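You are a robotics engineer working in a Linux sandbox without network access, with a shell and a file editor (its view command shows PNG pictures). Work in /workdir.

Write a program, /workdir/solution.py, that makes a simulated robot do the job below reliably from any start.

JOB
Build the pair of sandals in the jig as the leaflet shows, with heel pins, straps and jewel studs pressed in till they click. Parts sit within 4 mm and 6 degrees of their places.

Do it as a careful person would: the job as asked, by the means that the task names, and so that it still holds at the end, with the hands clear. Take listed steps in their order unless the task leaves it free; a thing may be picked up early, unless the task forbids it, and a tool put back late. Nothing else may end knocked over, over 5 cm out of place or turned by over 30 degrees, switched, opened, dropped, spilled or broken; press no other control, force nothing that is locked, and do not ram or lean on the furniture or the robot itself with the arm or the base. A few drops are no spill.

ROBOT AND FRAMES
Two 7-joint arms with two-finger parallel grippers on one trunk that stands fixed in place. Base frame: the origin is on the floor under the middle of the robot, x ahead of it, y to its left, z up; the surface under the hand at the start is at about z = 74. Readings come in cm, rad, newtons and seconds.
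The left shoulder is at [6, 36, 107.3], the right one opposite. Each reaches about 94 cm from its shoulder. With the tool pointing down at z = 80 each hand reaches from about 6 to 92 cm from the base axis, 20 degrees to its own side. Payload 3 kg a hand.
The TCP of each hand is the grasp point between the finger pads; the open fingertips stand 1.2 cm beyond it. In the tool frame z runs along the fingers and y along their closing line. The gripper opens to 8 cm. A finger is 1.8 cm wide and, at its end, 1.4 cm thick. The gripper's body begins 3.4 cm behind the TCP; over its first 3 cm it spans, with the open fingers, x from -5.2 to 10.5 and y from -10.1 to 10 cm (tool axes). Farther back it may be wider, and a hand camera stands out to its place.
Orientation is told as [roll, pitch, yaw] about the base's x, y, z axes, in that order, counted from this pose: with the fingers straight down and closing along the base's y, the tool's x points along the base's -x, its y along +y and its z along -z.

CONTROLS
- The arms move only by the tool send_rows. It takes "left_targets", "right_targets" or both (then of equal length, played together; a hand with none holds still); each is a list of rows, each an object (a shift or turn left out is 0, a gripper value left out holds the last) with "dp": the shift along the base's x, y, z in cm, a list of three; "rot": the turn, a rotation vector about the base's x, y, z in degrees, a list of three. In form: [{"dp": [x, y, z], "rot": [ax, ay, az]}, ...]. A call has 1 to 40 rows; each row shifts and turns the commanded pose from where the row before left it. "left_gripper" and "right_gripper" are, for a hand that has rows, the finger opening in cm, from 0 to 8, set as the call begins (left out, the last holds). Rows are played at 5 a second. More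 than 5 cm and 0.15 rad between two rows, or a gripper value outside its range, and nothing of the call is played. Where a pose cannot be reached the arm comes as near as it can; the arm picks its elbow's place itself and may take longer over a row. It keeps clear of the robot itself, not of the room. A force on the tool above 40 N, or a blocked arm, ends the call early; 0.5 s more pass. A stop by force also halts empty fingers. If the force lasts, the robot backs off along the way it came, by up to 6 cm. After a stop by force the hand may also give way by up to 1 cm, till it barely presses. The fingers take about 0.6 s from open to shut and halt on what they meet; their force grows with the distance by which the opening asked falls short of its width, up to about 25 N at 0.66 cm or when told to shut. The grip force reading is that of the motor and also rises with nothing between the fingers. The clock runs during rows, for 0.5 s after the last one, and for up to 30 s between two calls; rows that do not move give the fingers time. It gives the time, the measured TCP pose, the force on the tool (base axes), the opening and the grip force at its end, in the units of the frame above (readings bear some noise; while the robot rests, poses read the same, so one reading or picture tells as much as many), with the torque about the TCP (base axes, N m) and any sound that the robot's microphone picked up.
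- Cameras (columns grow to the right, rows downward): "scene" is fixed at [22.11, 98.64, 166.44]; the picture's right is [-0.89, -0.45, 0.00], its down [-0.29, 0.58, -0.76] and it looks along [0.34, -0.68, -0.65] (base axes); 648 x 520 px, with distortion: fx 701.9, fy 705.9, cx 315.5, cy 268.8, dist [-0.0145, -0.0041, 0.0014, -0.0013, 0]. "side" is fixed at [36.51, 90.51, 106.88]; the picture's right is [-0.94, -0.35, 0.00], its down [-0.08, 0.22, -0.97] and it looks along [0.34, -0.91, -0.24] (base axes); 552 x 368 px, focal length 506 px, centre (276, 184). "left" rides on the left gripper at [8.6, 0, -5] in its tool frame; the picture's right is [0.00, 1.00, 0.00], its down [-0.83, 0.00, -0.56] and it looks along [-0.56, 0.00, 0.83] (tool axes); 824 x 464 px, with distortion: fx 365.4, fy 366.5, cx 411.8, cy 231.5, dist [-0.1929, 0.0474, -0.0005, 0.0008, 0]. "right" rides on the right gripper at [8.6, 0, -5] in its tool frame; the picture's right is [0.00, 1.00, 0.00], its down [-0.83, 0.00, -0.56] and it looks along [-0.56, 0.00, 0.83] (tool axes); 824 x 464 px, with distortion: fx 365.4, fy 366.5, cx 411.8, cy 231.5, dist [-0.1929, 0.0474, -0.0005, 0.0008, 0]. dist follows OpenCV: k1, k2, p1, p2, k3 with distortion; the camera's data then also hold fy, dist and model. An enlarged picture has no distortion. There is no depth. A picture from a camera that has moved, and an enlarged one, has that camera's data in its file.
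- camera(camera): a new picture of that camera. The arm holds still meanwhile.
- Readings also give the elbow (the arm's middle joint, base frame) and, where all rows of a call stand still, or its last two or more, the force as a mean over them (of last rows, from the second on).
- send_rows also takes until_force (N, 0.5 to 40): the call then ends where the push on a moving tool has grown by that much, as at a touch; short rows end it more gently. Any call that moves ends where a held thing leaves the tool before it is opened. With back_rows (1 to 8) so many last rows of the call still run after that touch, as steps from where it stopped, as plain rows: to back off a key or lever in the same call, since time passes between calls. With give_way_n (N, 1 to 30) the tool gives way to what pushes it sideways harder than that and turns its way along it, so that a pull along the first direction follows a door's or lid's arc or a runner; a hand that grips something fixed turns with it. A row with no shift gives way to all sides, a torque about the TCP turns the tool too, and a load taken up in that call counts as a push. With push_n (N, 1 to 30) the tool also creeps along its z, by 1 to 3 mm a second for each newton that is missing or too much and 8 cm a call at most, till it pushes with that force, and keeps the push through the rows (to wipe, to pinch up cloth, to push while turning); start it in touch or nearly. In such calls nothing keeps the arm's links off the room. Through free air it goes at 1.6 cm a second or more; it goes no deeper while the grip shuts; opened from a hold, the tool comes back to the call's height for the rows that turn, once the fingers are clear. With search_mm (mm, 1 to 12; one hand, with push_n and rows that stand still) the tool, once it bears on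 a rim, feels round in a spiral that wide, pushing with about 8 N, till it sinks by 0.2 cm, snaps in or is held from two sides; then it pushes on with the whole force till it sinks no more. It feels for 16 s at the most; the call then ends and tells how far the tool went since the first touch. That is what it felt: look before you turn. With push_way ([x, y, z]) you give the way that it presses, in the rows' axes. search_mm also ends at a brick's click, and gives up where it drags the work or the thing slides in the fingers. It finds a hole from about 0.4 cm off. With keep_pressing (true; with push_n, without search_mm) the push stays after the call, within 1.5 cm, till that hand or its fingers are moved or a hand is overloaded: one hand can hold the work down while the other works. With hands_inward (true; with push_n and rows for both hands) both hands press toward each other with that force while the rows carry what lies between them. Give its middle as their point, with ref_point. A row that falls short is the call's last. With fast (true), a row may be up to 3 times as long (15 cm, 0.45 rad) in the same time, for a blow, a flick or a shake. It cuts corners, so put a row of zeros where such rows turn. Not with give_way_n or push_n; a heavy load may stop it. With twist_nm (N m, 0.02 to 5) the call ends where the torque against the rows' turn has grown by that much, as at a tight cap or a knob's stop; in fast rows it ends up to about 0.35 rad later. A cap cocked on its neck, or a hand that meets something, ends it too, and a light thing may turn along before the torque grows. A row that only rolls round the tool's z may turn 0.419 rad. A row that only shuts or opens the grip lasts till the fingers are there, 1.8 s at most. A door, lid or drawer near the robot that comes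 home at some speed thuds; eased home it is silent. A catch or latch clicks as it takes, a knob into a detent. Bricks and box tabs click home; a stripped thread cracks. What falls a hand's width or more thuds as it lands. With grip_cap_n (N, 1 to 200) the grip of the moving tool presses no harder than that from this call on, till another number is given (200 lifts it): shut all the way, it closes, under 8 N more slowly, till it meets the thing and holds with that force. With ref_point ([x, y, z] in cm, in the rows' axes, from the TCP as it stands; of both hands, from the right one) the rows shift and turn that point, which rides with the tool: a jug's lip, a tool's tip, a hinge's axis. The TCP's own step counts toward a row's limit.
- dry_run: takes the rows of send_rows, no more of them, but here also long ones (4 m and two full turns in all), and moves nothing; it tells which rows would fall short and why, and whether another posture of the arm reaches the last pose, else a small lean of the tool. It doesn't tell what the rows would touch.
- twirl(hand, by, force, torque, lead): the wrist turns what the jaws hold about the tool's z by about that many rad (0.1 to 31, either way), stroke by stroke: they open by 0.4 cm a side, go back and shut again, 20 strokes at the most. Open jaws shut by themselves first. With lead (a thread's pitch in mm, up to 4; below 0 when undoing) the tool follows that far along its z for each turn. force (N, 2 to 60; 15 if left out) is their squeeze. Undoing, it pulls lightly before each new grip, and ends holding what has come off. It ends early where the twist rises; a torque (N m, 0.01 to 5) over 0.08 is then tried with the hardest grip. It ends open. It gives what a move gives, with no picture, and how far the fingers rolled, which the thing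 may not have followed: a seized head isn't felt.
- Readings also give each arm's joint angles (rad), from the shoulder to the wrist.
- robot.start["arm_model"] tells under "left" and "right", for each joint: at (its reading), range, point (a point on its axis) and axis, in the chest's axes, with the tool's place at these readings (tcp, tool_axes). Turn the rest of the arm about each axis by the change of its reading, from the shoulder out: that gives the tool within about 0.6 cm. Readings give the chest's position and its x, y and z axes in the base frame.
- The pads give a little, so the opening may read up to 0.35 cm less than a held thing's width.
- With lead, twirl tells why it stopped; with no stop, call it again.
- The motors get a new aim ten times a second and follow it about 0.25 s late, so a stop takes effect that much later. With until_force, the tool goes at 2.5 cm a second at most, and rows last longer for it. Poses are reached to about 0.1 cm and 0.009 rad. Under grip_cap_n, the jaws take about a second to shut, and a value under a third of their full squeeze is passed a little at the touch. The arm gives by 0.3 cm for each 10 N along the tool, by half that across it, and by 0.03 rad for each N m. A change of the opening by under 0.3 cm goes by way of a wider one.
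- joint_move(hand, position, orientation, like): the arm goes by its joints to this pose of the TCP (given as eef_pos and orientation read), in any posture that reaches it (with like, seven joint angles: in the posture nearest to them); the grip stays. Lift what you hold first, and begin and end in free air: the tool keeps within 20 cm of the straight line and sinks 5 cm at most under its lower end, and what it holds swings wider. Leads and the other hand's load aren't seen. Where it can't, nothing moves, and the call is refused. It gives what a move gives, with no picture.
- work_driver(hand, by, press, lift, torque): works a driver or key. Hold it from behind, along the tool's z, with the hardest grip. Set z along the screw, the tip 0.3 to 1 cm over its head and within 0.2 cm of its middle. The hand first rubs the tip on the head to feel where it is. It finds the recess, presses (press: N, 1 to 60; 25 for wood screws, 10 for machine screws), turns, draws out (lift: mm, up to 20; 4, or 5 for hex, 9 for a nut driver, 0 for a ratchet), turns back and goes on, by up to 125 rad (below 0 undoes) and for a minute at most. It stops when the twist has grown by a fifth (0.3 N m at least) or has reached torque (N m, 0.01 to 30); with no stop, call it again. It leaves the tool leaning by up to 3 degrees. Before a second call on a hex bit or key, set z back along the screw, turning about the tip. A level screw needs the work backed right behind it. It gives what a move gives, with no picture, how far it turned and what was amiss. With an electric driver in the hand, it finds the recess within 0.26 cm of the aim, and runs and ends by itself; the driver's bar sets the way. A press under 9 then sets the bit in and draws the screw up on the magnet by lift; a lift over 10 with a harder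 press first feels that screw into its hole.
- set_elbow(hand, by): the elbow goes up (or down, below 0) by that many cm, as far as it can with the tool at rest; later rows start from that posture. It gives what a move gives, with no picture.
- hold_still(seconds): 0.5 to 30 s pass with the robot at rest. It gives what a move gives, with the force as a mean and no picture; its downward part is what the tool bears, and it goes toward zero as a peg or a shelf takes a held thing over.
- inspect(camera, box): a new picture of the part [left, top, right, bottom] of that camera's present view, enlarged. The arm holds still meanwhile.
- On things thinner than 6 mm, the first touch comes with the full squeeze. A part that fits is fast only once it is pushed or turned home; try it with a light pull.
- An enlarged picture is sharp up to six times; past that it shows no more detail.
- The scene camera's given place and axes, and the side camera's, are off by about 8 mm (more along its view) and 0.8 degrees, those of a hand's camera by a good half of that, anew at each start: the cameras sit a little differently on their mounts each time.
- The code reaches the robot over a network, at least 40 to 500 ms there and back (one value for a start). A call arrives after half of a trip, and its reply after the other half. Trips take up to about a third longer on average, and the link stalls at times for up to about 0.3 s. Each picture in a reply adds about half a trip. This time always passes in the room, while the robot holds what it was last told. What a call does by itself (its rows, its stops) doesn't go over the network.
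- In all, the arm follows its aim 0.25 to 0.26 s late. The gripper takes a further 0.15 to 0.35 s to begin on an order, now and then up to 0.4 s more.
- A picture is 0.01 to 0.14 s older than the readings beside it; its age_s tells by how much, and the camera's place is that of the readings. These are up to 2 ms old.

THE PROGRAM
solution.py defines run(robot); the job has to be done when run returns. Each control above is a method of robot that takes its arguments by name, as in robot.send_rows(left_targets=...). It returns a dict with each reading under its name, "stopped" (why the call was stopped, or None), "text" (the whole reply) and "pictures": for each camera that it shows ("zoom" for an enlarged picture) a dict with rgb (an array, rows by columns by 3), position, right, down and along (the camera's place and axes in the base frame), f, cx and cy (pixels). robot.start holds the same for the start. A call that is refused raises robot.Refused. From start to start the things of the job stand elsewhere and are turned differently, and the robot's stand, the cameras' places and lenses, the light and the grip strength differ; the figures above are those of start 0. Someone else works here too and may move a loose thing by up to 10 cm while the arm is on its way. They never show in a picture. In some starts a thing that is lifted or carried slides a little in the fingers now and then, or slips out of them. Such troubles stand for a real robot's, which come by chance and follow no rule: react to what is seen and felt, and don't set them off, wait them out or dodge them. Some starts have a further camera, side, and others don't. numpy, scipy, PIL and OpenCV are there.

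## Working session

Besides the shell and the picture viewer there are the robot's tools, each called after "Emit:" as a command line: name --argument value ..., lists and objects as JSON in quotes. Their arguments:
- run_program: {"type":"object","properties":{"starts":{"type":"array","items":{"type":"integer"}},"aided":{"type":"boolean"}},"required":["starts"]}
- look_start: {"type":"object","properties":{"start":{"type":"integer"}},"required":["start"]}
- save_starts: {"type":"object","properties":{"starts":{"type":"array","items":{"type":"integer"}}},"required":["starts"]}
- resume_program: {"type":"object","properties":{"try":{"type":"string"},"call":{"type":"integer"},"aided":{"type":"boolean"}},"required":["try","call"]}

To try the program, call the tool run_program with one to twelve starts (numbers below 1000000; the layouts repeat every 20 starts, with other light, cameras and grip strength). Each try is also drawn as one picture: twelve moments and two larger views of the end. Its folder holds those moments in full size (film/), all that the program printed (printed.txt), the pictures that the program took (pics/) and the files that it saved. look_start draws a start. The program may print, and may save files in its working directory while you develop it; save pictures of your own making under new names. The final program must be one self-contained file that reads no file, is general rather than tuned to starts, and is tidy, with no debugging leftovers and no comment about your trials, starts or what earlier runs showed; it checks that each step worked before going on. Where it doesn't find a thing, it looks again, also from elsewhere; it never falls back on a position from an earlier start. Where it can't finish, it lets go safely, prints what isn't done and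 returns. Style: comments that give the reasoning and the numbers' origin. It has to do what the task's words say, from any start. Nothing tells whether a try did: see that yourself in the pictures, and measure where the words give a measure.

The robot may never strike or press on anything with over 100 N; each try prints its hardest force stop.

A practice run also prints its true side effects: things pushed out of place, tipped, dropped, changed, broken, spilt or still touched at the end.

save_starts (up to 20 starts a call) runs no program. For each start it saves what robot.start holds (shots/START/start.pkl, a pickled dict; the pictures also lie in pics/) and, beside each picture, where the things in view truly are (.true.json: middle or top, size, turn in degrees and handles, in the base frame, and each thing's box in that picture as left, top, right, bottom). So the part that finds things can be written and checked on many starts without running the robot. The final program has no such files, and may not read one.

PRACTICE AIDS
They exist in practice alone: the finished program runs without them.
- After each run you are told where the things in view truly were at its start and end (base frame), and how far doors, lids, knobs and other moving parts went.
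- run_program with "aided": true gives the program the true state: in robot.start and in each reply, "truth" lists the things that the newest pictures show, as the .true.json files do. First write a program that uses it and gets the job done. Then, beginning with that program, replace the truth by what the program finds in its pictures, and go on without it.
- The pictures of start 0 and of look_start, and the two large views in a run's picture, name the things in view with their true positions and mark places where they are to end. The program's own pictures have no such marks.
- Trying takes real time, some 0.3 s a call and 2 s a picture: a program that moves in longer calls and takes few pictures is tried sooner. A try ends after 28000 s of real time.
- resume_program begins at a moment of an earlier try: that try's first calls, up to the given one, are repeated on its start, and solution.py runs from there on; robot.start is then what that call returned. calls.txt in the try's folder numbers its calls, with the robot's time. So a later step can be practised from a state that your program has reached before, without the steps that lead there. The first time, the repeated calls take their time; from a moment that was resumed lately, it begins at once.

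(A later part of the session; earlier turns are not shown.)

```bash
cd /workdir; cat tools/lg.sh; for s in 261 270 277; do echo == $s; grep -n -i -E "disturb|Setback|SETBACK|pressed|seat \[|PLAN|stopped by|Traceback" runs/036_start$s/log.txt | cut -c1-170 | tail -32; done
```

```text
#!/bin/bash
# lg.sh RUN [from] [to] [v]: condensed log
f=$(ls -d /workdir/runs/$1*)/log.txt
if [ -z "$4" ]; then P='arrival|  fit |confirm|closed|^ +\+ |calibrated|rows .*stop: None.*\{\} *$|rows .*TOUCH.*\{\} *$'; else P='  fit |^ +\+ '; fi
awk -v a=${2:-0} -v b=${3:-99999} '($1+0>=a && $1+0<=b) || $1+0==0' $f | grep -Ev "$P" | sed -E 's/ +/ /g; s/^ ?([0-9]+) [0-9]+ [0-9]+/\1/; s/\[ /[/g; s/ \]/]/g' | cut -c1-${W:-190}
== 261
199: 161  307  587    pressed 0
203: 163  307  593    seat [0.1  0.07] [-0.06  5.02  0.91 -0.22 -0.39 -0.32] wanted [ 0.01  4.99  0.86 -0.    0.01 -0.  ]
205: 164  307  598 PLAN heel tip [  26.3    -4.9     0.35   -0.06   -0.08 -120.12] -> heel tip of the right sandal 2.5 r w3.0/4.0 th17 lean17 yaw149 c0.4 | r w3.0/4.0 th1
255: 192  354  703    seat [0.05 0.07] [ 0.05 -4.94  0.92  0.55 -0.08 -0.39] wanted [ 0.02 -4.94  0.87  0.01  0.01  0.01]
272: 204  379  733    pressed 0
276: 206  379  736    seat [0.11 0.04] [ 0.02 -5.02  0.9  -0.02  0.12 -0.82] wanted [ 0.02 -4.94  0.87  0.01  0.01  0.01]
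278: 207  379  744 PLAN heel [28.03 12.36  0.42 -0.07 -0.07 -1.11] -> heel of the left sandal 1.2 l w5.3/6.3 th8 lean9 yaw-23 c0.6 | l w5.3/6.3 th8 lean8 yaw-22 c0.2 
324: 233  426  809    seat [0.11 0.07] [-0.03  5.13  1.46  0.18  0.12  0.09] wanted [-0.04  5.03  1.4   0.    0.   -0.23]
337: 244  444  839    pressed 0
341: 246  444  844    seat [0.07 0.08] [-0.    5.06  1.47 -0.21  0.08 -0.32] wanted [-0.04  5.03  1.4   0.    0.   -0.23]
349: 250  459  885 PLAN heel [ 27.16 -11.99   0.4    0.04  -0.09   0.37] -> heel of the right sandal 0.9 r w5.1/6.1 th0 lean0 yaw0 c0.6 | r w5.1/6.1 th0 lean0 yaw0 c0.0 
389: 273  499  969    seat [0.11 0.09] [-0.07 -4.96  1.48 -0.18  0.05 -1.16] wanted [ 0.03 -4.97  1.4   0.    0.   -0.87]
402: 284  516  993    pressed 0
406: 286  516  997    seat [0.1 0.1] [-0.   -4.93  1.47 -0.53 -0.2  -1.16] wanted [ 0.03 -4.97  1.4   0.    0.   -0.87]
410: 288  523 1005 PLAN left sole [-13.03  -8.42   1.45   0.16 -13.91 -90.3 ] -> left sole of the left sandal 1.6 r w5.6/6.6 th0 lean13 yaw89 c0.8 | r w5.6/6.6 th0 lean0 
458: 315  564 1093    seat [0.12 0.11] [-0.05  5.08  4.85  0.3  -0.15 -0.2 ] wanted [0.02 4.99 4.8  0.   0.   0.03]
473: 326  587 1127    pressed 0
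477: 328  587 1133    seat [0.19 0.1 ] [-0.04  5.16  4.9   0.07  0.04 -0.23] wanted [0.02 4.99 4.8  0.   0.   0.03]
481: 330  592 1143 PLAN right sole [  0.01 -16.5    4.95   0.03   0.16  -0.02] -> right sole of the right sandal 1.6 r w5.4/6.4 th0 lean0 yaw175 c0.0 | r w5.4/6.4 th0 lea
517: 351  626 1223    seat [0.12 0.07] [-0.01 -4.91  4.84  0.32 -0.04 -0.12] wanted [ 0.03 -4.92  4.8   0.    0.   -0.35]
530: 362  642 1255    pressed 0
534: 364  642 1260    seat [0.11 0.13] [-0.01 -4.89  4.84  0.33 -0.22 -0.2 ] wanted [ 0.03 -4.92  4.8   0.    0.   -0.35]
543: 374  663 1298 PLAN shank [ 19.92  38.55   0.67  -0.07 -17.62  -3.87] -> shank of the left sandal 2.2 l w1.5/2.5 th8 lean8 yaw-3 c0.2 | l w1.5/2.5 th8 lean8 yaw0 c1.0
591: 401  701 1375    seat [0.06 0.03] [ 0.    5.11  5.22  0.84  0.04 -0.8 ] wanted [-0.02  5.1   5.2   0.    0.   -0.06]
608: 413  722 1399    pressed 0
612: 415  722 1404    seat [0.12 0.04] [-0.1   5.17  5.16  0.78 -0.42 -0.66] wanted [-0.02  5.1   5.2   0.    0.   -0.06]
621: 423  732 1424 PLAN shank [ -6.63 -41.18   0.7    0.03 -17.53  -6.42] -> shank of the right sandal 3.0 r w1.5/2.5 th8 lean8 yaw173 c1.3 | r w1.5/2.5 th8 lean8 yaw179 
661: 446  771 1506    seat [0.05 0.1 ] [-0.01 -4.91  5.28 -1.07 -0.03  0.17] wanted [ 0.02 -4.89  5.2   0.    0.   -0.29]
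676: 457  792 1546    pressed 0
680: 459  792 1550    seat [0.07 0.06] [-0.01 -4.95  5.24  0.08 -0.11 -0.34] wanted [ 0.02 -4.89  5.2   0.    0.   -0.29]
682: 459  792 1550 DISTURB [8, 'left', 0, 0.9, 4]
701: 469  813 1588 stopped by config
== 270
156: 120  230  457    seat [0.04 0.03] [-0.01  4.97  0.83 -0.03  0.01  0.  ] wanted [0.01 5.   0.8  0.01 0.01 0.01]
158: 121  230  463 PLAN heel tip [ 23.8   -5.01   0.42  -0.1   -0.05 -93.65] -> heel tip of the right sandal 1.6 r w3.0/4.0 th0 lean0 yaw-3 c0.6 | r w3.0/4.0 th0 lean0 ya
196: 143  271  525    seat [0.04 0.05] [-0.03 -5.01  0.89 -0.4  -0.18 -0.19] wanted [ 0.   -5.    0.86  0.   -0.    0.01]
213: 155  300  558    pressed 0
217: 157  300  563    seat [0.05 0.01] [-0.05 -4.99  0.86  0.25  0.24  0.19] wanted [ 0.   -5.    0.86  0.   -0.    0.01]
219: 158  300  574 PLAN heel [27.13 13.58  0.42 -0.03 -0.09  4.96] -> heel of the left sandal 1.1 l w5.6/6.6 th8 lean9 yaw-40 c0.6 | l w5.6/6.6 th8 lean8 yaw-45 c0.2 
261: 182  344  659    seat [0.1  0.03] [-0.11  5.03  1.42  0.13 -0.16  0.11] wanted [-0.03  5.01  1.4   0.    0.   -0.07]
276: 193  367  700    pressed 0
280: 195  367  703    seat [0.12 0.03] [-0.13  5.01  1.43  0.07 -0.11 -0.31] wanted [-0.03  5.01  1.4   0.    0.   -0.07]
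282: 196  367  712 PLAN heel [ 26.46 -12.19   0.41   0.07  -0.04 -46.61] -> heel of the right sandal 0.3 r w4.7/5.7 th0 lean0 yaw43 c0.2 | r w4.7/5.7 th0 lean0 yaw90 c0.0
322: 219  410  773    seat [0.08 0.08] [-0.11 -4.96  1.47 -0.21 -0.08 -0.02] wanted [-0.05 -4.99  1.4   0.    0.   -0.06]
337: 230  438  805    pressed 0
341: 232  438  809    seat [0.09 0.01] [-0.01 -4.92  1.4  -0.06 -0.23 -0.28] wanted [-0.05 -4.99  1.4   0.    0.   -0.06]
345: 234  443  821 PLAN left sole [-0.01 16.5   5.01  0.06  0.12 -0.03] -> left sole of the left sandal 1.7 l w5.4/6.4 th0 lean0 yaw-176 c0.0 | l w5.4/6.4 th0 lean0 yaw-1
383: 256  483  918    seat [0.05 0.08] [-0.09  5.02  4.81 -0.14 -0.18  0.08] wanted [-0.08  5.03  4.8   0.    0.   -0.11]
398: 267  506  959    pressed 0
402: 269  506  964    seat [0.14 0.03] [-0.09  4.91  4.81 -0.02 -0.05  0.39] wanted [-0.08  5.03  4.8   0.    0.   -0.11]
404: 270  506  969 PLAN right sole [ -0.   -16.5    4.99  -0.05   0.08  -0.03] -> right sole of the right sandal 1.6 r w5.4/6.4 th0 lean0 yaw175 c0.0 | r w5.4/6.4 th0 lea
440: 291  544 1032    seat [0.1  0.05] [ 0.07 -4.94  4.82  0.05 -0.09 -0.44] wanted [-0.   -4.92  4.8   0.    0.   -0.37]
455: 302  567 1062    pressed 0
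459: 304  567 1066    seat [0.06 0.01] [ 0.05 -4.91  4.77 -0.03 -0.11 -0.42] wanted [-0.   -4.92  4.8   0.    0.   -0.37]
470: 313  591 1103 PLAN shank [  2.35  41.21   0.69   0.07 -17.65 -13.09] -> None 8.5 l w1.5/1.9 th53 lean36 yaw-13 c2.9 | l w1.5/2.5 th53 lean36 yaw150 c3.8 
503: 336  632 1186 PLAN shank [-12.38  45.18   0.74   0.06 -17.59  -0.78] -> shank of the left sandal 3.0 l w1.5/2.5 th17 lean0 yaw0 c0.9 | l w1.5/2.5 th17 lean17 yaw0 c1
541: 358  672 1283    seat [0.04 0.01] [-0.12  5.    5.19  0.42 -0.07 -0.32] wanted [-0.1   4.99  5.2   0.    0.    0.16]
554: 369  690 1312    pressed 0
558: 371  690 1317    seat [0.04 0.04] [-0.11  4.99  5.24  0.08  0.15 -0.08] wanted [-0.1   4.99  5.2   0.    0.    0.16]
567: 379  704 1340 PLAN shank [  6.83 -34.67   2.46   5.91  -6.21 -42.67] -> shank of the right sandal 2.4 r w1.5/2.5 th0 lean8 yaw137 c1.0 | r w1.5/2.5 th0 lean0 yaw179 
605: 401  742 1418    seat [0.09 0.06] [ 0.02 -4.92  5.24 -0.13 -0.16  0.16] wanted [ 0.08 -4.91  5.2   0.    0.   -0.44]
622: 413  770 1459    pressed 0
626: 415  770 1464    seat [0.11 0.01] [-0.01 -4.92  5.19  0.39 -0.06 -0.19] wanted [ 0.08 -4.91  5.2   0.    0.   -0.44]
628: 415  770 1464 DISTURB [8, 'right', -0.7, 0, 0]
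657: 430  802 1528 stopped by config
== 277
60:  63  112  292 PLAN tall strap [19.51 -3.51  1.79  0.03 -0.09 27.4 ] -> None 0.8 l w6.9/7.9 th8 lean8 yaw-152 c0.0 | l w6.9/7.9 th8 lean8 yaw-90 c0.6 
93:  86  153  387 PLAN pin [ 16.62   5.25   2.47 -27.5   69.1  136.45] -> None 2.9 l w3.4/4.4 th81 lean9 yaw-14 c0.0 | l w3.4/4.4 th81 lean9 yaw0 c2.6 
124: 108  205  461 PLAN pin [  7.05  -1.31   2.46  27.39  69.03 -55.71] -> None 2.5 r w3.4/4.4 th81 lean9 yaw95 c0.1 | r w3.4/4.4 th81 lean9 yaw-30 c2.1 
161: 133  254  536 PLAN heel tip [27.24  4.74  0.42  0.04  0.08 -5.85] -> heel tip of the left sandal 2.5 l w0.6/1.6 th0 lean0 yaw-30 c0.3 | l w0.6/1.6 th0 lean0 yaw-25 c
207: 159  286  599    seat [0.01 0.05] [ 0.03  5.02  0.87  0.05 -0.06 -0.23] wanted [ 0.04  5.03  0.83 -0.01 -0.   -0.  ]
211: 161  307  648 PLAN heel tip [ 38.9  -25.4    0.02   0.05  -0.1  159.65] -> None 12.7 r w0.6/1.6 th53 lean53 yaw-151 c5.8 | r w0.6/1.6 th53 lean53 yaw138 c3.7 
246: 185  364  740 PLAN heel tip [ -8.96 -23.74   0.12  -0.02  -0.06  89.31] -> heel tip of the right sandal 1.2 l w3.0/4.0 th0 lean0 yaw0 c0.7 | l w3.0/4.0 th0 lean0 yaw
286: 208  396  798    seat [0.06 0.06] [ 0.02 -5.01  0.9   0.24 -0.22 -0.8 ] wanted [ 0.   -4.98  0.85  0.01  0.01  0.01]
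290: 210  406  814 PLAN heel [27.73 11.5   0.4  -0.06 -0.03 -1.11] -> heel of the left sandal 0.4 l w5.1/6.1 th0 lean0 yaw-1 c0.2 | l w5.1/6.1 th0 lean0 yaw0 c0.0 
324: 230  434  891    seat [0.05 0.09] [-0.    5.02  1.47 -0.41  0.01 -0.57] wanted [-0.    5.01  1.4   0.    0.   -0.36]
328: 232  441  908 PLAN heel [  26.11  -12.95    0.41    0.08    0.06 -130.58] -> heel of the right sandal 1.2 r w5.1/6.1 th8 lean9 yaw49 c0.6 | r w5.1/6.1 th8 lean8 yaw1
362: 252  471  975    seat [0.05 0.08] [ 0.08 -5.01  1.47 -0.04 -0.31 -1.27] wanted [ 0.04 -5.02  1.4   0.    0.   -0.98]
366: 254  479  984 PLAN left sole [ 0.01 16.5   5.    0.04  0.09 -0.03] -> left sole of the left sandal 1.6 l w5.4/6.4 th0 lean0 yaw-176 c0.0 | l w5.4/6.4 th0 lean0 yaw-1
402: 275  507 1039    seat [0.05 0.1 ] [ 0.01  5.08  4.82 -0.16 -0.21 -0.2 ] wanted [ 0.01  5.03  4.8   0.    0.   -0.13]
406: 277  515 1048 PLAN right sole [ -0.01 -16.5    5.01   0.04   0.14  -0.03] -> right sole of the right sandal 1.5 r w5.4/6.4 th0 lean0 yaw175 c0.0 | r w5.4/6.4 th0 lea
440: 297  542 1104    seat [0.06 0.09] [ 0.09 -5.02  4.84  0.05 -0.14 -0.05] wanted [ 0.07 -5.02  4.8   0.    0.    0.07]
451: 308  563 1143 PLAN shank [ 29.14  34.52   1.03   2.2  -15.56  78.67] -> shank of the left sandal 1.2 l w1.5/2.5 th0 lean15 yaw-101 c0.2 | l w1.5/2.5 th0 lean0 yaw179
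491: 331  595 1224    seat [0.09 0.05] [-0.    5.    5.24  0.58 -0.01 -0.37] wanted [ 0.    5.07  5.2   0.    0.   -0.18]
493: 331  595 1224 DISTURB [7, 'left', 0, -0.8, -3]
521: 353  629 1301 PLAN shank [  3.92 -34.48   1.     0.55 -15.61 -78.94] -> None 3.7 r w1.5/2.5 th26 lean11 yaw-78 c0.3 | r w1.5/2.5 th26 lean9 yaw0 c2.0 
554: 376  663 1364 PLAN shank [-12.57 -44.99   0.64  -0.04 -17.47  -0.27] -> shank of the right sandal 4.0 r w1.5/2.5 th18 lean0 yaw179 c0.8 | r w1.5/2.5 th18 lean18 yaw1
592: 398  692 1414    seat [0.06 0.09] [ 0.05 -5.    5.27 -0.6  -0.1  -0.14] wanted [ 0.07 -5.01  5.2   0.    0.    0.12]
598: 401  703 1428 PLAN left footbed [-0.   27.61  5.05 -0.02  0.06  0.03] -> left footbed of the left sandal 1.7 l w5.5/6.5 th0 lean0 yaw0 c0.0 | l w5.5/6.5 th0 lean0 ya
648: 429  737 1525    seat [0.25 0.93] [ 0.06  5.15  5.7  -6.5  -0.69  0.61] wanted [ 0.02  5.13  5.4   0.    0.   -0.97]
649: 429  737 1525 ## Setback: the left footbed lies beside its place
650: 429  737 1525 stopped by config
```

```bash
cd /workdir; tail -22 runs/036_start261/log.txt | cut -c1-200; echo; tail -32 runs/036_start270/log.txt | cut -c1-200; echo; sed -n 490,525p runs/036_start277/log.txt | cut -c1-200; sed -n 595,652p runs/036_start277/log.txt | cut -c1-200; grep -n "_Stop" tools/x_dev.py; grep -n -A22 "disturb" tools/x_dev.py | head -60
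```

```text
 459  792 1550 ## Done: shank of the right sandal
 459  792 1550 DISTURB [8, 'left', 0, 0.9, 4]
 459  792 1551 PUT BACK left sole of the left sandal [-0.02  5.1   4.82 -0.08  0.01 -0.06]
 461  797 1557       rows left 9 {'left_gripper': 6.57} stop: None F [-0.3, 0.2, 0.1] op 6.53 {} 
 461  797 1557          arrival [ 0.04  0.02  0.11 -0.21 -0.23  0.02]
 462  799 1559       rows left 3 {} stop: None F [-0.5, -0.2, 0.7] op 6.53 {} 
 462  799 1559          arrival [-0.01 -0.   -0.07  0.02  0.23  0.01]
 463  802 1564       rows left 11 {'until_force': 5} stop: None F [0.1, 0.7, 0.3] op 6.53 {} 
 463  802 1564          arrival [ 0.05  0.02  0.02  0.48 -0.06 -0.1 ]
 464  804 1570       rows left 3 {'left_gripper': 0.0} stop: None F [-0.1, -0.3, -0.4] op 5.58 {} 
 464  804 1570    closed 5.58 of 5.57 grip 37.9 off [ 0.05  0.01  0.    0.48 -0.06 -0.1 ]
 465  806 1578       rows left 7 {'until_force': 15} stop: None F [0.5, 0.2, -0.4] op 5.58 {} 
 465  806 1578          arrival [-0.08 -0.02 -0.06 -0.11 -0.24  0.24]
 466  808 1581       rows left 2 {} stop: None F [0.1, 0.4, -1.0] op 5.58 {} 
 466  808 1581          arrival [-0.05 -0.03  0.03 -0.34  0.34 -0.16]
 467  809 1584       rows left 7 {'until_force': 5} stop: stopped in row 3 (left hand): TOUCH F [0.6, 0.0, 0.0] op 5.58 {} 
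 467  809 1584          arrival [-0.04  0.   -1.16 -0.23  0.11 -0.17]
 468  811 1586       rows left 3 {'left_gripper': 6.57} stop: None F [0.1, 0.0, 0.6] op 6.56 {} 
 469  813 1588       rows left 6 {} stop: None F [-0.2, -0.4, 0.5] op 6.56 {} 
 469  813 1588          arrival [ 0.03  0.    0.05  0.11 -0.   -0.  ]
 469  813 1588 stopped by config
 469  813 1588 end, cpu 145 rss 434

 415  770 1464 ## Done: shank of the right sandal
 415  770 1464 DISTURB [8, 'right', -0.7, 0, 0]
 415  770 1464 PUT BACK right sole of the right sandal [ 0.08 -4.91  4.82  0.04 -0.04 -0.44]
 416  776 1473       rows left 17 {} stop: None F [0.3, -0.3, 0.0] op 8.01 {} 
 416  776 1474          arrival [-0.04 -0.11  0.07 -0.03 -0.21  0.07]
 418  780 1481       rows right 13 {'right_gripper': 6.57} stop: None F [-0.5, 0.6, -0.3] op 6.58 {} 
 418  780 1481          arrival [ 0.38  0.13  0.06  0.01  0.06 -0.08]
 419  782 1483       rows right 2 {} stop: None F [0.3, 0.1, 0.3] op 6.58 {} 
 419  782 1483          arrival [-0.17 -0.1  -0.01  0.01 -0.05 -0.08]
 420  784 1486       rows right 4 {} stop: None F [0.0, -0.8, -0.8] op 6.58 {} 
 420  784 1486          arrival [-0.13  0.06 -0.13  0.01 -0.05 -0.08]
 421  787 1492       rows right 11 {'until_force': 5} stop: None F [-0.3, -0.4, 0.1] op 6.58 {} 
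 421  787 1492          arrival [-0.13 -0.06  0.01  0.01 -0.05 -0.08]
 422  788 1494       rows right 2 {} stop: None F [-0.1, -0.4, 0.5] op 6.58 {} 
 422  788 1494          arrival [ 0.11 -0.05  0.09  0.01 -0.05  0.43]
 423  789 1496       rows right 2 {} stop: None F [0.5, 0.1, -0.4] op 6.58 {} 
 423  789 1496          arrival [-0.03 -0.01 -0.09  0.01 -0.05 -0.08]
 424  791 1499       rows right 2 {} stop: None F [0.9, -0.2, -0.1] op 6.58 {} 
 424  791 1499          arrival [-0.04  0.    0.01  0.01 -0.05 -0.08]
 425  793 1504       rows right 3 {'right_gripper': 0.0} stop: None F [-0.5, 1.1, -0.1] op 5.57 {} 
 425  793 1504    closed 5.57 of 5.57 grip 38.9 off [-0.04  0.01 -0.01  0.12 -0.11 -0.08]
 426  796 1511       rows right 8 {'until_force': 15} stop: None F [0.4, -0.2, -0.9] op 5.57 {} 
 426  796 1511          arrival [ 0.03  0.06  0.   -0.21  0.54 -0.16]
 427  797 1515       rows right 2 {} stop: None F [-0.3, 0.2, -0.8] op 5.57 {} 
 427  797 1515          arrival [ 0.02  0.01 -0.01 -0.15 -0.49 -0.04]
 428  798 1519       rows right 8 {'until_force': 5} stop: stopped in row 2 (right hand): TOUCH F [0.9, -0.2, -0.2] op 5.56 {} 
 428  798 1519          arrival [ 0.02 -0.01 -1.18 -0.15 -0.49 -0.1 ]
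 429  800 1525       rows right 3 {'right_gripper': 6.57} stop: None F [1.0, 0.8, -0.4] op 6.58 {} 
 430  802 1528       rows right 6 {} stop: None F [-0.2, 0.8, 0.1] op 6.58 {} 
 430  802 1528          arrival [0.01 0.02 0.08 0.   0.   0.  ]
 430  802 1528 stopped by config
 430  802 1528 end, cpu 138 rss 420

 331  595 1224          fit <genexpr> 0.90 1.00 
 331  595 1224    seat [0.09 0.05] [-0.    5.    5.24  0.58 -0.01 -0.37] wanted [ 0.    5.07  5.2   0.    0.   -0.18]
 331  595 1224 ## Done: shank of the left sandal
 331  595 1224 DISTURB [7, 'left', 0, -0.8, -3]
 331  595 1224 PUT BACK left sole of the left sandal [ 0.    5.07  4.84 -0.2  -0.03 -0.18]
 334  598 1229       rows left 2 {'left_gripper': 6.57} stop: None F [0.2, -0.5, 0.1] op 6.53 {} 
 334  598 1229          arrival [-0.11  0.03  0.01  0.21  0.02  0.33]
 335  599 1231       rows left 3 {} stop: None F [-0.3, -0.7, -0.6] op 6.53 {} 
 335  599 1231          arrival [ 0.1   0.   -0.09 -0.19 -0.32 -0.2 ]
 336  602 1236       rows left 11 {'until_force': 5} stop: None F [-0.4, 0.4, -1.0] op 6.53 {} 
 336  602 1236          arrival [ 0.01 -0.06 -0.03  0.22  0.02 -0.2 ]
 337  603 1237       rows left 2 {} stop: None F [-0.3, -0.1, 0.2] op 6.53 {} 
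 337  603 1237          arrival [-0.06  0.04  0.01 -0.19  0.02  0.16]
 338  604 1242       rows left 3 {'left_gripper': 0.0} stop: None F [0.2, 0.2, -0.4] op 5.56 {} 
 338  604 1242    closed 5.56 of 5.57 grip 25.1 off [-0.09  0.08  0.   -0.19  0.02  0.22]
 339  606 1251       rows left 7 {'until_force': 15} stop: None F [-0.2, 0.6, -1.1] op 5.56 {} 
 339  606 1251          arrival [ 0.07 -0.06  0.11 -0.21 -0.06  0.09]
 340  608 1254       rows left 2 {} stop: None F [0.0, -0.6, -0.4] op 5.56 {} 
 340  608 1254          arrival [-0.02  0.01 -0.01  0.24  0.17  0.09]
 341  609 1259       rows left 8 {'until_force': 5} stop: stopped in row 4 (left hand): TOUCH F [-0.7, -0.8, 0.3] op 5.54 {} 
 341  609 1259          arrival [ 0.01  0.04 -1.01  0.13  0.28 -0.03]
 342  611 1263       rows left 3 {'left_gripper': 6.57} stop: None F [-0.8, 0.5, -0.1] op 6.56 {} 
 343  612 1265       rows left 6 {} stop: None F [0.0, -0.1, -0.6] op 6.56 {} 
 343  612 1266          arrival [-0.05 -0.1   0.05 -0.11  0.    0.  ]
 346  615 1271       rows right 7 {'right_gripper': 8.0} stop: None F [-0.5, 0.1, 0.2] op 8.02 {} 
 346  615 1271          arrival [ 0.    0.1  -0.07  0.22 -0.01 -0.02]
 350  620 1278       rows right 15 {'right_gripper': 8.0} stop: None F [-0.6, 0.5, 0.1] op 8.02 {} 
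 350  620 1278          arrival [-0.08  0.01  0.11 -0.19 -0.31  0.22]
 351  620 1284 examined shank [  3.94 -34.51   0.97  -0.26 -15.26 -78.55] 0.94 -> shank [  3.92 -34.48   1.     0.55 -15.61 -78.94] 0.86 True ['v091', 'v092', 'v093']
 352  629 1300       rows left 25 {} stop: None F [-0.1, 0.3, 0.6] op 6.56 {} 
 352  629 1300          arrival [-0.03  0.04  0.04 -0.02 -0.34 -0.16]
 353  629 1301 PLAN shank [  3.92 -34.48   1.     0.55 -15.61 -78.94] -> None 3.7 r w1.5/2.5 th26 lean11 yaw-78 c0.3 | r w1.5/2.5 th26 lean9 yaw0 c2.0 
 355  635 1310       rows right 24 {'right_gripper': 2.5} stop: None F [-0.6, -0.2, 0.0] op 2.48 {} 
 355  635 1310          arrival [-0.02  0.13  0.01  0.23  0.29  0.07]
 356  635 1311          fit confirm 0.95 1.00 
 356  635 1312    confirm [-0.06  2.27  0.34] [ 0.03 -0.03  0.03]
 399  697 1419          arrival [ 0.1  -0.1   0.06  0.08 -0.17  0.02]
 400  703 1428       rows right 25 {} stop: None F [-0.4, 0.3, 0.5] op 2.56 {} 
 400  703 1428          arrival [-0.15  0.06 -0.07 -0.1   0.    0.02]
 401  703 1428 PLAN left footbed [-0.   27.61  5.05 -0.02  0.06  0.03] -> left footbed of the left sandal 1.7 l w5.5/6.5 th0 lean0 yaw0 c0.0 | l w5.5/6.5 th0 lean0 yaw0 c0.0 
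 403  706 1431       rows left 8 {'left_gripper': 6.470000000000001} stop: None F [0.7, -1.0, -0.1] op 6.51 {} 
 403  706 1431          arrival [-0.06  0.15  0.02 -0.34  0.   -0.07]
 404  706 1433          fit confirm 0.97 0.99 
 404  706 1433    confirm [-0.03  0.06 -0.01] [0.01 0.   0.02]
 405  708 1435       rows left 3 {} stop: None F [-0.2, -0.3, -0.5] op 6.51 {} 
 405  708 1435          arrival [ 0.06 -0.01  0.02  0.03  0.1  -0.07]
 406  710 1439       rows left 10 {'until_force': 5} stop: None F [-0.5, -0.6, -0.4] op 6.51 {} 
 406  710 1439          arrival [-0.08 -0.05 -0.13  0.03  0.1  -0.07]
 407  711 1441       rows left 2 {} stop: None F [-0.7, 0.5, 0.7] op 6.51 {} 
 407  711 1441          arrival [ 0.01  0.04 -0.06  0.03  0.1  -0.07]
 408  713 1443       rows left 3 {'left_gripper': 0.0} stop: None F [0.3, 1.1, 0.0] op 5.38 {} 
 408  713 1443    closed 5.38 of 5.47 grip 25.0 off [ 0.06 -0.01 -0.02  0.32 -0.19 -0.07]
 409  715 1447       rows left 6 {'until_force': 15} stop: None F [0.3, 0.6, -1.0] op 5.38 {} 
 409  715 1447          arrival [-0.03  0.03 -0.01  0.    0.    0.  ]
 410  715 1449          fit measure_load 0.94 0.85 
 410  715 1449    load 0.94 [0.03 0.   0.01] [-0.14 -0.12  0.1 ] ['v105']
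 412  718 1456       rows left 9 {} stop: None F [-0.1, -0.3, 0.5] op 5.38 {} 
 412  718 1456          arrival [ 0.05 -0.05  0.02 -0.2   0.02  0.3 ]
 414  722 1469       rows right 17 {'right_gripper': 8.0} stop: None F [-1.7, 0.2, 0.5] op 7.97 {} 
 414  722 1469          arrival [-0.1  -0.07  0.1   0.05 -0.51  0.09]
 416  722 1474          fit measure_load 0.73 0.88 
 416  722 1474    load 0.73 [ 0.02 -0.02 -0.01] [ 0.08  0.13 -0.02] ['v106', 'v107']
 416  722 1474          fit measure_both 0.50 0.43 
 416  722 1474    support [ 0.08  5.09  4.98 -0.23 -0.02 -0.47] part [-0.03  5.12  7.45  0.08  0.22 -0.42]
 417  724 1480       rows left 4 {'until_force': 5} stop: None F [0.5, 0.5, 1.3] op 5.38 {} 
 417  724 1480          arrival [ 0.01 -0.11 -0.08 -0.01 -0.02 -0.06]
 418  725 1483       rows left 2 {} stop: None F [-0.4, 0.7, 1.0] op 5.38 {} 
 418  725 1483          arrival [ 0.02  0.02 -0.    0.11 -0.13 -0.  ]
 419  727 1489       rows left 7 {'until_force': 5} stop: stopped in row 7 (left hand): TOUCH F [-0.6, 0.2, 0.6] op 5.38 {} 
 419  727 1489          arrival [ 0.08 -0.   -0.25  0.28 -0.25 -0.  ]
 420  728 1493       rows left 4 {} stop: None F [-0.2, 0.7, -0.6] op 5.38 {} 
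 420  728 1493          arrival [-0.11  0.01  0.04 -0.01  0.15 -0.  ]
 422  728 1499          fit measure_load 0.94 0.93 
 422  728 1499    load 0.94 [ 0.03 -0.01  0.07] [ 0.31 -2.93 -0.04] ['v108', 'v109']
 422  728 1499          fit measure_both 0.46 0.46 
 422  728 1499    support [ 0.02  5.12  5.09 -0.26 -0.   -0.97] part [ 0.14  5.11  7.32 -0.29 -2.73 -0.45]
 423  730 1504       rows left 4 {'until_force': 5} stop: None F [1.0, -0.6, -0.9] op 5.38 {} 
 423  730 1504          arrival [ 0.05 -0.01 -0.04  0.07 -0.53  0.07]
 424  731 1507       rows left 2 {} stop: None F [0.5, -0.2, 1.1] op 5.38 {} 
 424  731 1507          arrival [ 0.05 -0.   -0.05  0.13  0.04  0.07]
 425  734 1514       rows left 7 {'until_force': 5} stop: stopped in row 7 (left hand): TOUCH F [-0.5, 0.6, 0.2] op 5.38 {} 
 425  734 1514          arrival [ 0.04 -0.04 -0.16  0.19  0.15  0.07]
 425  734 1514    let go at [-0.02  5.08  5.76 -0.19  0.15 -1.04]
 426  735 1517       rows left 3 {'left_gripper': 6.470000000000001} stop: None F [-0.2, -0.1, -0.5] op 6.52 {} 
 427  737 1520       rows left 6 {} stop: None F [0.5, 0.1, -0.2] op 6.52 {} 
 427  737 1520          arrival [-0.02  0.03 -0.04 -0.01 -0.11  0.12]
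 429  737 1525          fit <genexpr> 0.89 1.00 
 429  737 1525          fit <genexpr> 0.89 1.00 
 429  737 1525          fit <genexpr> 0.89 1.00 
 429  737 1525    seat [0.25 0.93] [ 0.06  5.15  5.7  -6.5  -0.69  0.61] wanted [ 0.02  5.13  5.4   0.    0.   -0.97]
 429  737 1525 ## Setback: the left footbed lies beside its place
 429  737 1525 stopped by config
 429  737 1525 end, cpu 186 rss 562
78:class _Stop(Exception): pass
92:    if sum(s.part is not None for s in j.seats) >= _CFG.get('seats', 99) or _D.setbacks >= _CFG.get('setbacks', 99) or _time.time() - _D.t0 > _CFG.get('seconds', 1e9): raise _Stop
185:    except _Stop: _log('stopped by config')
79:def _disturb(j):
80:    k = _os.getcwd().split('start')[-1]; d = _CFG.get('disturb', {}).get(k)
81:    if not d or getattr(_D, 'disturbed', 0) or sum(s.part is not None for s in j.seats) < d[0] or any(a.load for a in j.arms): return
82:    _D.disturbed = 1; sd = j.sandal(d[1]); short = len(sd) == 4; pv = np.array([15, sd[0].nominal[1, 3], 0])
83-    M = pose(pv + (d[2], d[3], 0)) @ pose(rotation=turn(Z, d[4])) @ pose(-pv)
84-    noms, ats = [s.nominal for s in sd], [s.part.at for s in sd]; _log('DISTURB', d); j.free_hands()
85-    for s in sd: s.nominal = M @ s.nominal
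86-    try: j.put_back(sd + [sd[2]] * short)
87-    finally:
88-        for s, n, a in zip(sd, noms, ats): s.nominal, s.part.at = n, a
89-        sd[2 if short else 4].part.examined, sd[2 if short else 4].part.score = True, 0.9
90-def _ck(j):
91:    _save(j); _disturb(j)
92-    if sum(s.part is not None for s in j.seats) >= _CFG.get('seats', 99) or _D.setbacks >= _CFG.get('setbacks', 99) or _time.time() - _D.t0 > _CFG.get('seconds', 1e9): raise _Stop
93-def _items(name, items):
94-    _pk.dump(items, open('o%04d_%s.pkl' % (_D.calls, name), 'wb'))
95-def _install():
96-    _D.setbacks = 0
97-    global print
98-    _p = print
99-    def print(*a):
100-        _log('##', *a); _D.setbacks += a[0].startswith('Setback')
101-        if not a[0].startswith('Done'): _p(_D.calls, *a)
102-    _wrap(Job, 'put_right', _ck)
103-    if _os.getcwd().split('start')[-1] in _CFG.get('soft', []):
104-        _press = Worker.press
105-        def press(s, arm, seat, part, forces):
106-            if not seat.name.endswith('strap'): return _press(s, arm, seat, part, forces)
107-            f, kept = arm.follow, [0]
108-            def follow(path, *a, **k):
109-                r = f(path, *a, **k)
110-                if k.get('push_n') in (8, 15): kept[0] += s.link.clicks; s.link.clicks = 0
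111-                elif k.get('push_n'): s.link.clicks += kept[0]; kept[0] = 0
112-                return r
113-            arm.follow = follow
```

```bash
cd /workdir; cat src/i_job.py
```

```text
# ---------------------------------------------------------------- the order of the work

# N, for 2 s each. A pin rubs with 10 N and clicks at about 20; with the arm's sideways drag, the last press
# stays under the robot's stop at 40 N. The third one is light, as a strap is rubbed to and fro under it.
PRESSES = (8, 15, 10, 15, 22, 22, 28)
MOVES, SETBACKS = 150, 15       # the job needs about 30 moves; it is given up after so many setbacks at one seat


def on_jig(part):
    """Whether a part lies on the jig, or so near that it would be in the way of the fingers."""
    x, y, _ = part.points().T
    return ((x > -5) & (x < 22) & (np.abs(y) < 11)).any()


def lies_on(upper, lower):
    """Whether one part is over a fiftieth of another, or more."""
    points = lower.points()
    return (BARE_TABLE.bearing([upper]).at(points, 0) > points[:, 2] + 0.4).mean() > 0.02


def astray(sandal):
    """Whether a pinned sandal is out of its nest, and is yet to be put back; that is tried three times.

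    It can hop onto the rails, which are 0.3 cm high, when a catch takes. The nest has 0.1 cm of play.
    """
    if len(sandal) < 6 or sandal[0].resets > 3:
        return False
    place, at = sandal[4].nominal, sandal[4].part.at
    x, y, z = (at - place)[:3, 3]
    return np.hypot(x, y) > 0.3 or z > 0.22 or np.degrees(np.linalg.norm(turn_between(place, at))) > 2.5


def distinct(options):
    """The cheapest of these options whose picks differ by more than 0.2 rad."""
    kept = []
    for option in sorted(options, key=lambda option: option[0]):
        pick, picks = option[1].pick, [plan.pick for _, plan, _ in kept]
        if len(kept) < 5 and all(pick.arm is not p.arm or np.linalg.norm(turn_between(pick.tool, p.tool)) > 0.2 for p in picks):
            kept.append(option)
    return kept


class Job(Worker):
    """Fills the seats in the leaflet's order, and makes good what goes wrong on the way."""

    def begin(self):
        views = self.survey()
        self.calibrate(views)
        self.take_stock(views, *AREA)

    def open_seats(self):
        return [seat for seat in self.seats if not seat.part]

    def sandal(self, side):
        """A sandal's filled seats, in the leaflet's order."""
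        return [seat for seat in self.seats if seat.side == side and seat.part]

    def work(self):
        """Makes one move after another; after a setback it first finds out how things stand."""
        setbacks = collections.Counter()
        for _ in range(MOVES):
            try:
                if not self.calibrated:
                    self.begin()
                self.put_right()
                if not self.open_seats():
                    return self.look_over()
                self.advance(self.open_seats()[0])
            except self.mishaps as trouble:
                print("Setback:", trouble)
                setbacks[len(self.open_seats())] += 1
                if max(setbacks.values()) == SETBACKS:
                    return
                self.take_note(trouble)

    def take_note(self, trouble):
        """What falls may knock the top part off a stack, and what has shifted takes along what lies on it.

        Where a shank isn't as it should be, it may well be the sole under it that has moved.
        """
        if isinstance(trouble, Dropped):
            arm, part = trouble.arm, trouble.arm.load.part
            part.at, part.checks, arm.load = arm.tool() @ arm.load.at, 0, None
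            below = [seat for seat in self.seats if seat.is_next() and seat.name == part.name and seat.error(part)[0] < 1]
            if below:       # it may well have fallen into its seat
                part.at = twin(part.shape, below[0].pose(), part.at)
                part.doubt()
            else:
                self.bench.parts.remove(part)
                self.lost.append(part.centre())
        for top in [seat for side in HANDS for seat in self.sandal(side)[-1:]]:
            above = [part.name for part in self.loose() if lies_on(part, top.part)]
            if above == ["shank"] or (isinstance(trouble, Dropped) and not above):
                self.reopen([top])
        if isinstance(trouble, Shifted):
            self.reopen([seat for seat in self.seats[self.seats.index(trouble.seat):] if seat.side == trouble.seat.side])

    def reopen(self, seats):
        """Has the parts in these seats looked at again; they count as loose unless a pin holds them together."""
        for seat in seats:
            if seat.part:
                seat.part.doubt()
                if "pin" not in [filled.name for filled in self.sandal(seat.side)]:
                    seat.part.fitted, seat.part.checks, seat.part = False, 0, None

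    def free_hands(self):
        for arm in sorted(self.arms, key=lambda arm: bool(arm.load)):
            if arm.overstretched():
                arm.follow([shifted(arm.tool(), Z * max(20 - arm.tool()[2, 3], 0))], 1, until_force=15)
                arm.unwind(shifted(arm.tool(), 4 * Z - 8 * X))
            if arm.load:
                self.lay_down(arm)
            else:
                self.rise(arm)

    def put_right(self):
        """Frees the hands, looks at whatever may no longer be where it was, and finishes what stands in a seat."""
        self.free_hands()
        for arm in self.arms:
            if arm.wound_up():
                self.park(arm)
        self.examine_unclear()
        self.find_lost()
        for sandal in filter(astray, map(self.sandal, HANDS)):
            sandal[0].resets += 1
            self.examine(sandal[4].part)
            if astray(sandal):
                self.put_back(sandal)
                self.examine_unclear()
        for seat, part in itertools.product(self.seats, self.loose()):
            checks = 5 if seat.name in SNAPS + ("shank",) else 2        # the others can be taken out and put in anew
            if seat.is_next() and not part.fitted and seat.takes(part) and part.checks < checks:
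                self.finish(seat, part, self.arms[HANDS.index(seat.side)])
        for sole, shank in itertools.permutations(self.loose(), 2):
            if sole.name.endswith("sole") and shank.name == "shank" and apart(shank.shape, shank.at, sole.at @ GROOVE) < 0.5:
                self.bench.parts.remove(shank)      # no finger gets at it in the groove, so it goes along with the sole

    def advance(self, seat):
        """One move toward filling a seat."""
        parts = [part for part in self.loose() if part.name == seat.name]
        part = max(parts, key=lambda p: 100 * on_jig(p) + SIDE[seat.side] * p.centre()[1], default=None)
        in_the_way = [other for other in self.loose() if other is not part and on_jig(other)]
        if in_the_way:
            self.move_part(max(in_the_way, key=lambda p: p.points()[:, 2].max()))
        elif not part:
            self.bench.phantoms.clear()
            self.take_stock(self.survey(), *AREA)
            if seat.name not in [other.name for other in self.loose()]:
                raise Trouble(f"no {seat.name} is to be seen")
        elif square_grips(seat.name).holds(seat.pose(), self.ground(*self.loose()), self.arms, seat.step.lifts):
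            self.move_part(part, seat)
        else:       # what it is to sit on seems to be in its way
            raise Shifted(seat.support)

    def move_part(self, part, seat=None, waiting=()):
        """Takes a part to its seat, or aside if there is none; or first takes away a part that is in its way."""
        if not part.examined and part.name in ("shank", "stud"):     # the overview shows too little of them
            return self.examine(part)
        neighbours = sorted((p for p in self.loose() if p is not part and p not in waiting),
                            key=lambda p: cKDTree(p.points()).query(part.points()[::5])[0].min())[:4]
        for other in neighbours:
            if lies_on(other, part):
                return self.move_part(other, None, (*waiting, part))
        if len(part.failures) > 2 and not part.laid and self.shove_free(part):
            return
        for skewed in (False, True):
            for _, plan, goal in distinct(self.options(part, seat, skewed)):
                if self.can_fetch(plan):
                    return self.carry_out(part, plan, goal)
            for without in [[other] for other in neighbours] + [neighbours]:
                if without and self.options(part, seat, skewed, without):
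                    return self.move_part(without[0], None, (*waiting, part))
        if not self.shove_free(part) and not self.rake_in(part):
            part.doubt()
            raise Trouble(f"the hands can't get at the {part.name}")

    def shove_free(self, part):
        """Shoves a part to where it is easier to pick up, and tells whether there was a way to."""
        for shove in shoves(part, self.ground(part), self.arms)[:8]:
            if self.within_reach(shove.arm, shove.start, shifted(shove.start, shove.travel)):
                part.failures.clear()
                self.shove(part, shove)
                return True
        return False

    def rake_in(self, part):
        """Draws a part nearer with a loose sole or footbed, and tells whether there was a way to."""
        rakes = [other for other in self.loose() if other is not part and other.name.endswith(("sole", "footbed"))]
        found = [stroke for rake in rakes for stroke in strokes(part, rake, self.ground(part, rake), self.arms)]
        for stroke in sorted(found, key=lambda stroke: stroke.cost)[:8]:
            if self.can_fetch(stroke.plan):
                self.rake(part, stroke)
                return True
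        return False

    def options(self, part, seat, skewed, without=()):
        """The ways to move a part: each one's cost, its plan, and the seat at which it ends, if it does.

        How a part will sit in a skewed grip isn't known beforehand, so with one it is only laid aside.
        """
        ground = self.ground(part, *without)
        grips = skewed_grips(part, ground, self.arms) if skewed else square_grips(part.name)
        picks = grips.holds(part.at, ground, self.arms)
        for key, hold in picks.items():
            repeats = sum(np.abs(hold.grip - grip).max() < 0.5 for grip in part.failures)
            picks[key] = hold._replace(cost=hold.cost + 1.5 * repeats)
        plans, puts = [], {}
        if seat and not skewed:
            puts = grips.holds(seat.pose(), ground, self.arms, seat.step.lifts, upright=3)
            plans = [(plan.cost, plan, seat) for plan in grips.plans(picks, puts)]
            if not puts:
                return []
        if min([plan[0] for plan in plans], default=np.inf) > 4:
            for arm in self.arms:
                among = np.array([hold.number for hold in grips.cheapest(picks, arm, 50)], int)
                aside = self.table_holds(part, grips, self.ground(*without), arm, among) if len(among) else {}
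                plans += [(plan.cost + 2 + 3 * part.laid, plan, None) for plan in grips.plans(picks, aside)]
                if puts and len(among):
                    passed = grips.handovers(picks, puts, arm, self.other(arm), ground)
                    plans += [(plan.cost + 2.5, plan, seat) for plan in passed]
        return plans

    def within_reach(self, arm, first, then):
        """Asks the robot whether an arm can go to one pose and on to another; its own choice of posture decides that."""
        ground, other = self.ground(), self.other(arm)
        self.park(other)
        there, onward = (arm.any_route(goal, ground, other.tool(), start)[0] for start, goal in ((None, first), (first, then)))
        return bool(there and onward) and arm.can_follow(there + onward)

    def can_fetch(self, plan):
        pick = plan.pick
        return self.within_reach(pick.arm, pick.tool, plan.put.tool if plan.meeting is None else plan.meeting @ pick.grip)

    def carry_out(self, part, plan, seat):
        part.failures.append(plan.pick.grip)        # struck out again if all goes well
        self.fetch(part, plan)
        if seat:
            self.insert(seat, plan.put)
            self.inspect_seat(seat, part)
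            self.finish(seat, part, plan.put.arm)
        else:
            self.lay_down(plan.put.arm)
        part.failures.pop()

    def finish(self, seat, part, arm):
        """Presses a part that stands in its seat home, if it has yet to click or isn't quite down, and checks it.

        A click between two moves may go unheard, so one that stays silent counts as fast after two full presses.
        Heights read up to 0.15 cm too great, and that of the polished shank up to 0.25.
        """
        down = 0.25 if seat.name == "shank" else 0.15
        part.checks += 1
        part.doubt()
        if not seat.takes(part):
            raise Trouble(f"the {part.name} lies beside its place")
        if (seat.name in SNAPS and not self.link.clicks) or seat.error(part)[1] > down:
            self.press(arm, seat, part, PRESSES if seat.name in SNAPS else PRESSES[:1])
            self.inspect_seat(seat, part)
        beside, above = seat.error(part)
        if beside > 0.35 or above > down + (0.2 if self.link.clicks else 0.05):        # a catch may take a little above the seat
            raise Trouble(f"the {part.name} isn't down in its place")
        if seat.name in SNAPS and not self.link.clicks and part.checks < 2:
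            raise Trouble(f"the {part.name} didn't click")
        seat.part, part.fitted, part.examined, self.link.clicks = part, True, True, 0
        if seat.name.endswith("sole") and "shank" in self.bench.missing():      # it may have come along in the groove
            self.bench.parts.append(Part("shank", part.at @ GROOVE))
        print("Done:", seat)

    def look_over(self):
        """Measures the parts on top of each sandal once more, against the job's 0.4 cm and 6 degrees."""
        for side in HANDS:
            seats = self.sandal(side)[4:]
            views = self.look_round(np.vstack([seat.part.points() for seat in seats]), 2, 1, [seat.part for seat in seats])
            for seat in seats:
                part = seat.part
                blockers = self.bench.blockers(self.resting(part), part.centre())
                at, score, _ = fit(part.shape, part.at, views, NARROWING[1:], slack(0.3, 3), blockers)
                part.at, place = at if score > 0.4 else part.at, twin(part.shape, seat.nominal, at)
                if astray(self.sandal(side)):
                    raise Trouble(f"the {side} sandal is out of its nest")
                off = np.linalg.norm(apply(at, part.shape.centre) - apply(place, part.shape.centre))
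                if score < 0.4 or off > 0.4 or np.degrees(np.linalg.norm(turn_between(place, at))) > 6:
                    print(f"Not sure: the {seat} looks out of its place")

    def leave(self):
        """Lays down what is still held, takes both hands clear, and tells what isn't done."""
        for step in [self.free_hands] * 5 + [functools.partial(self.park, arm) for arm in self.arms * 2]:
            try:
                step()
            except self.mishaps as trouble:
                print("Setback:", trouble)
                self.take_note(trouble)
        for seat in self.open_seats():
            print("Not done:", seat)


def run(robot):
    job = Job(robot)
    job.work()
    job.leave()
```

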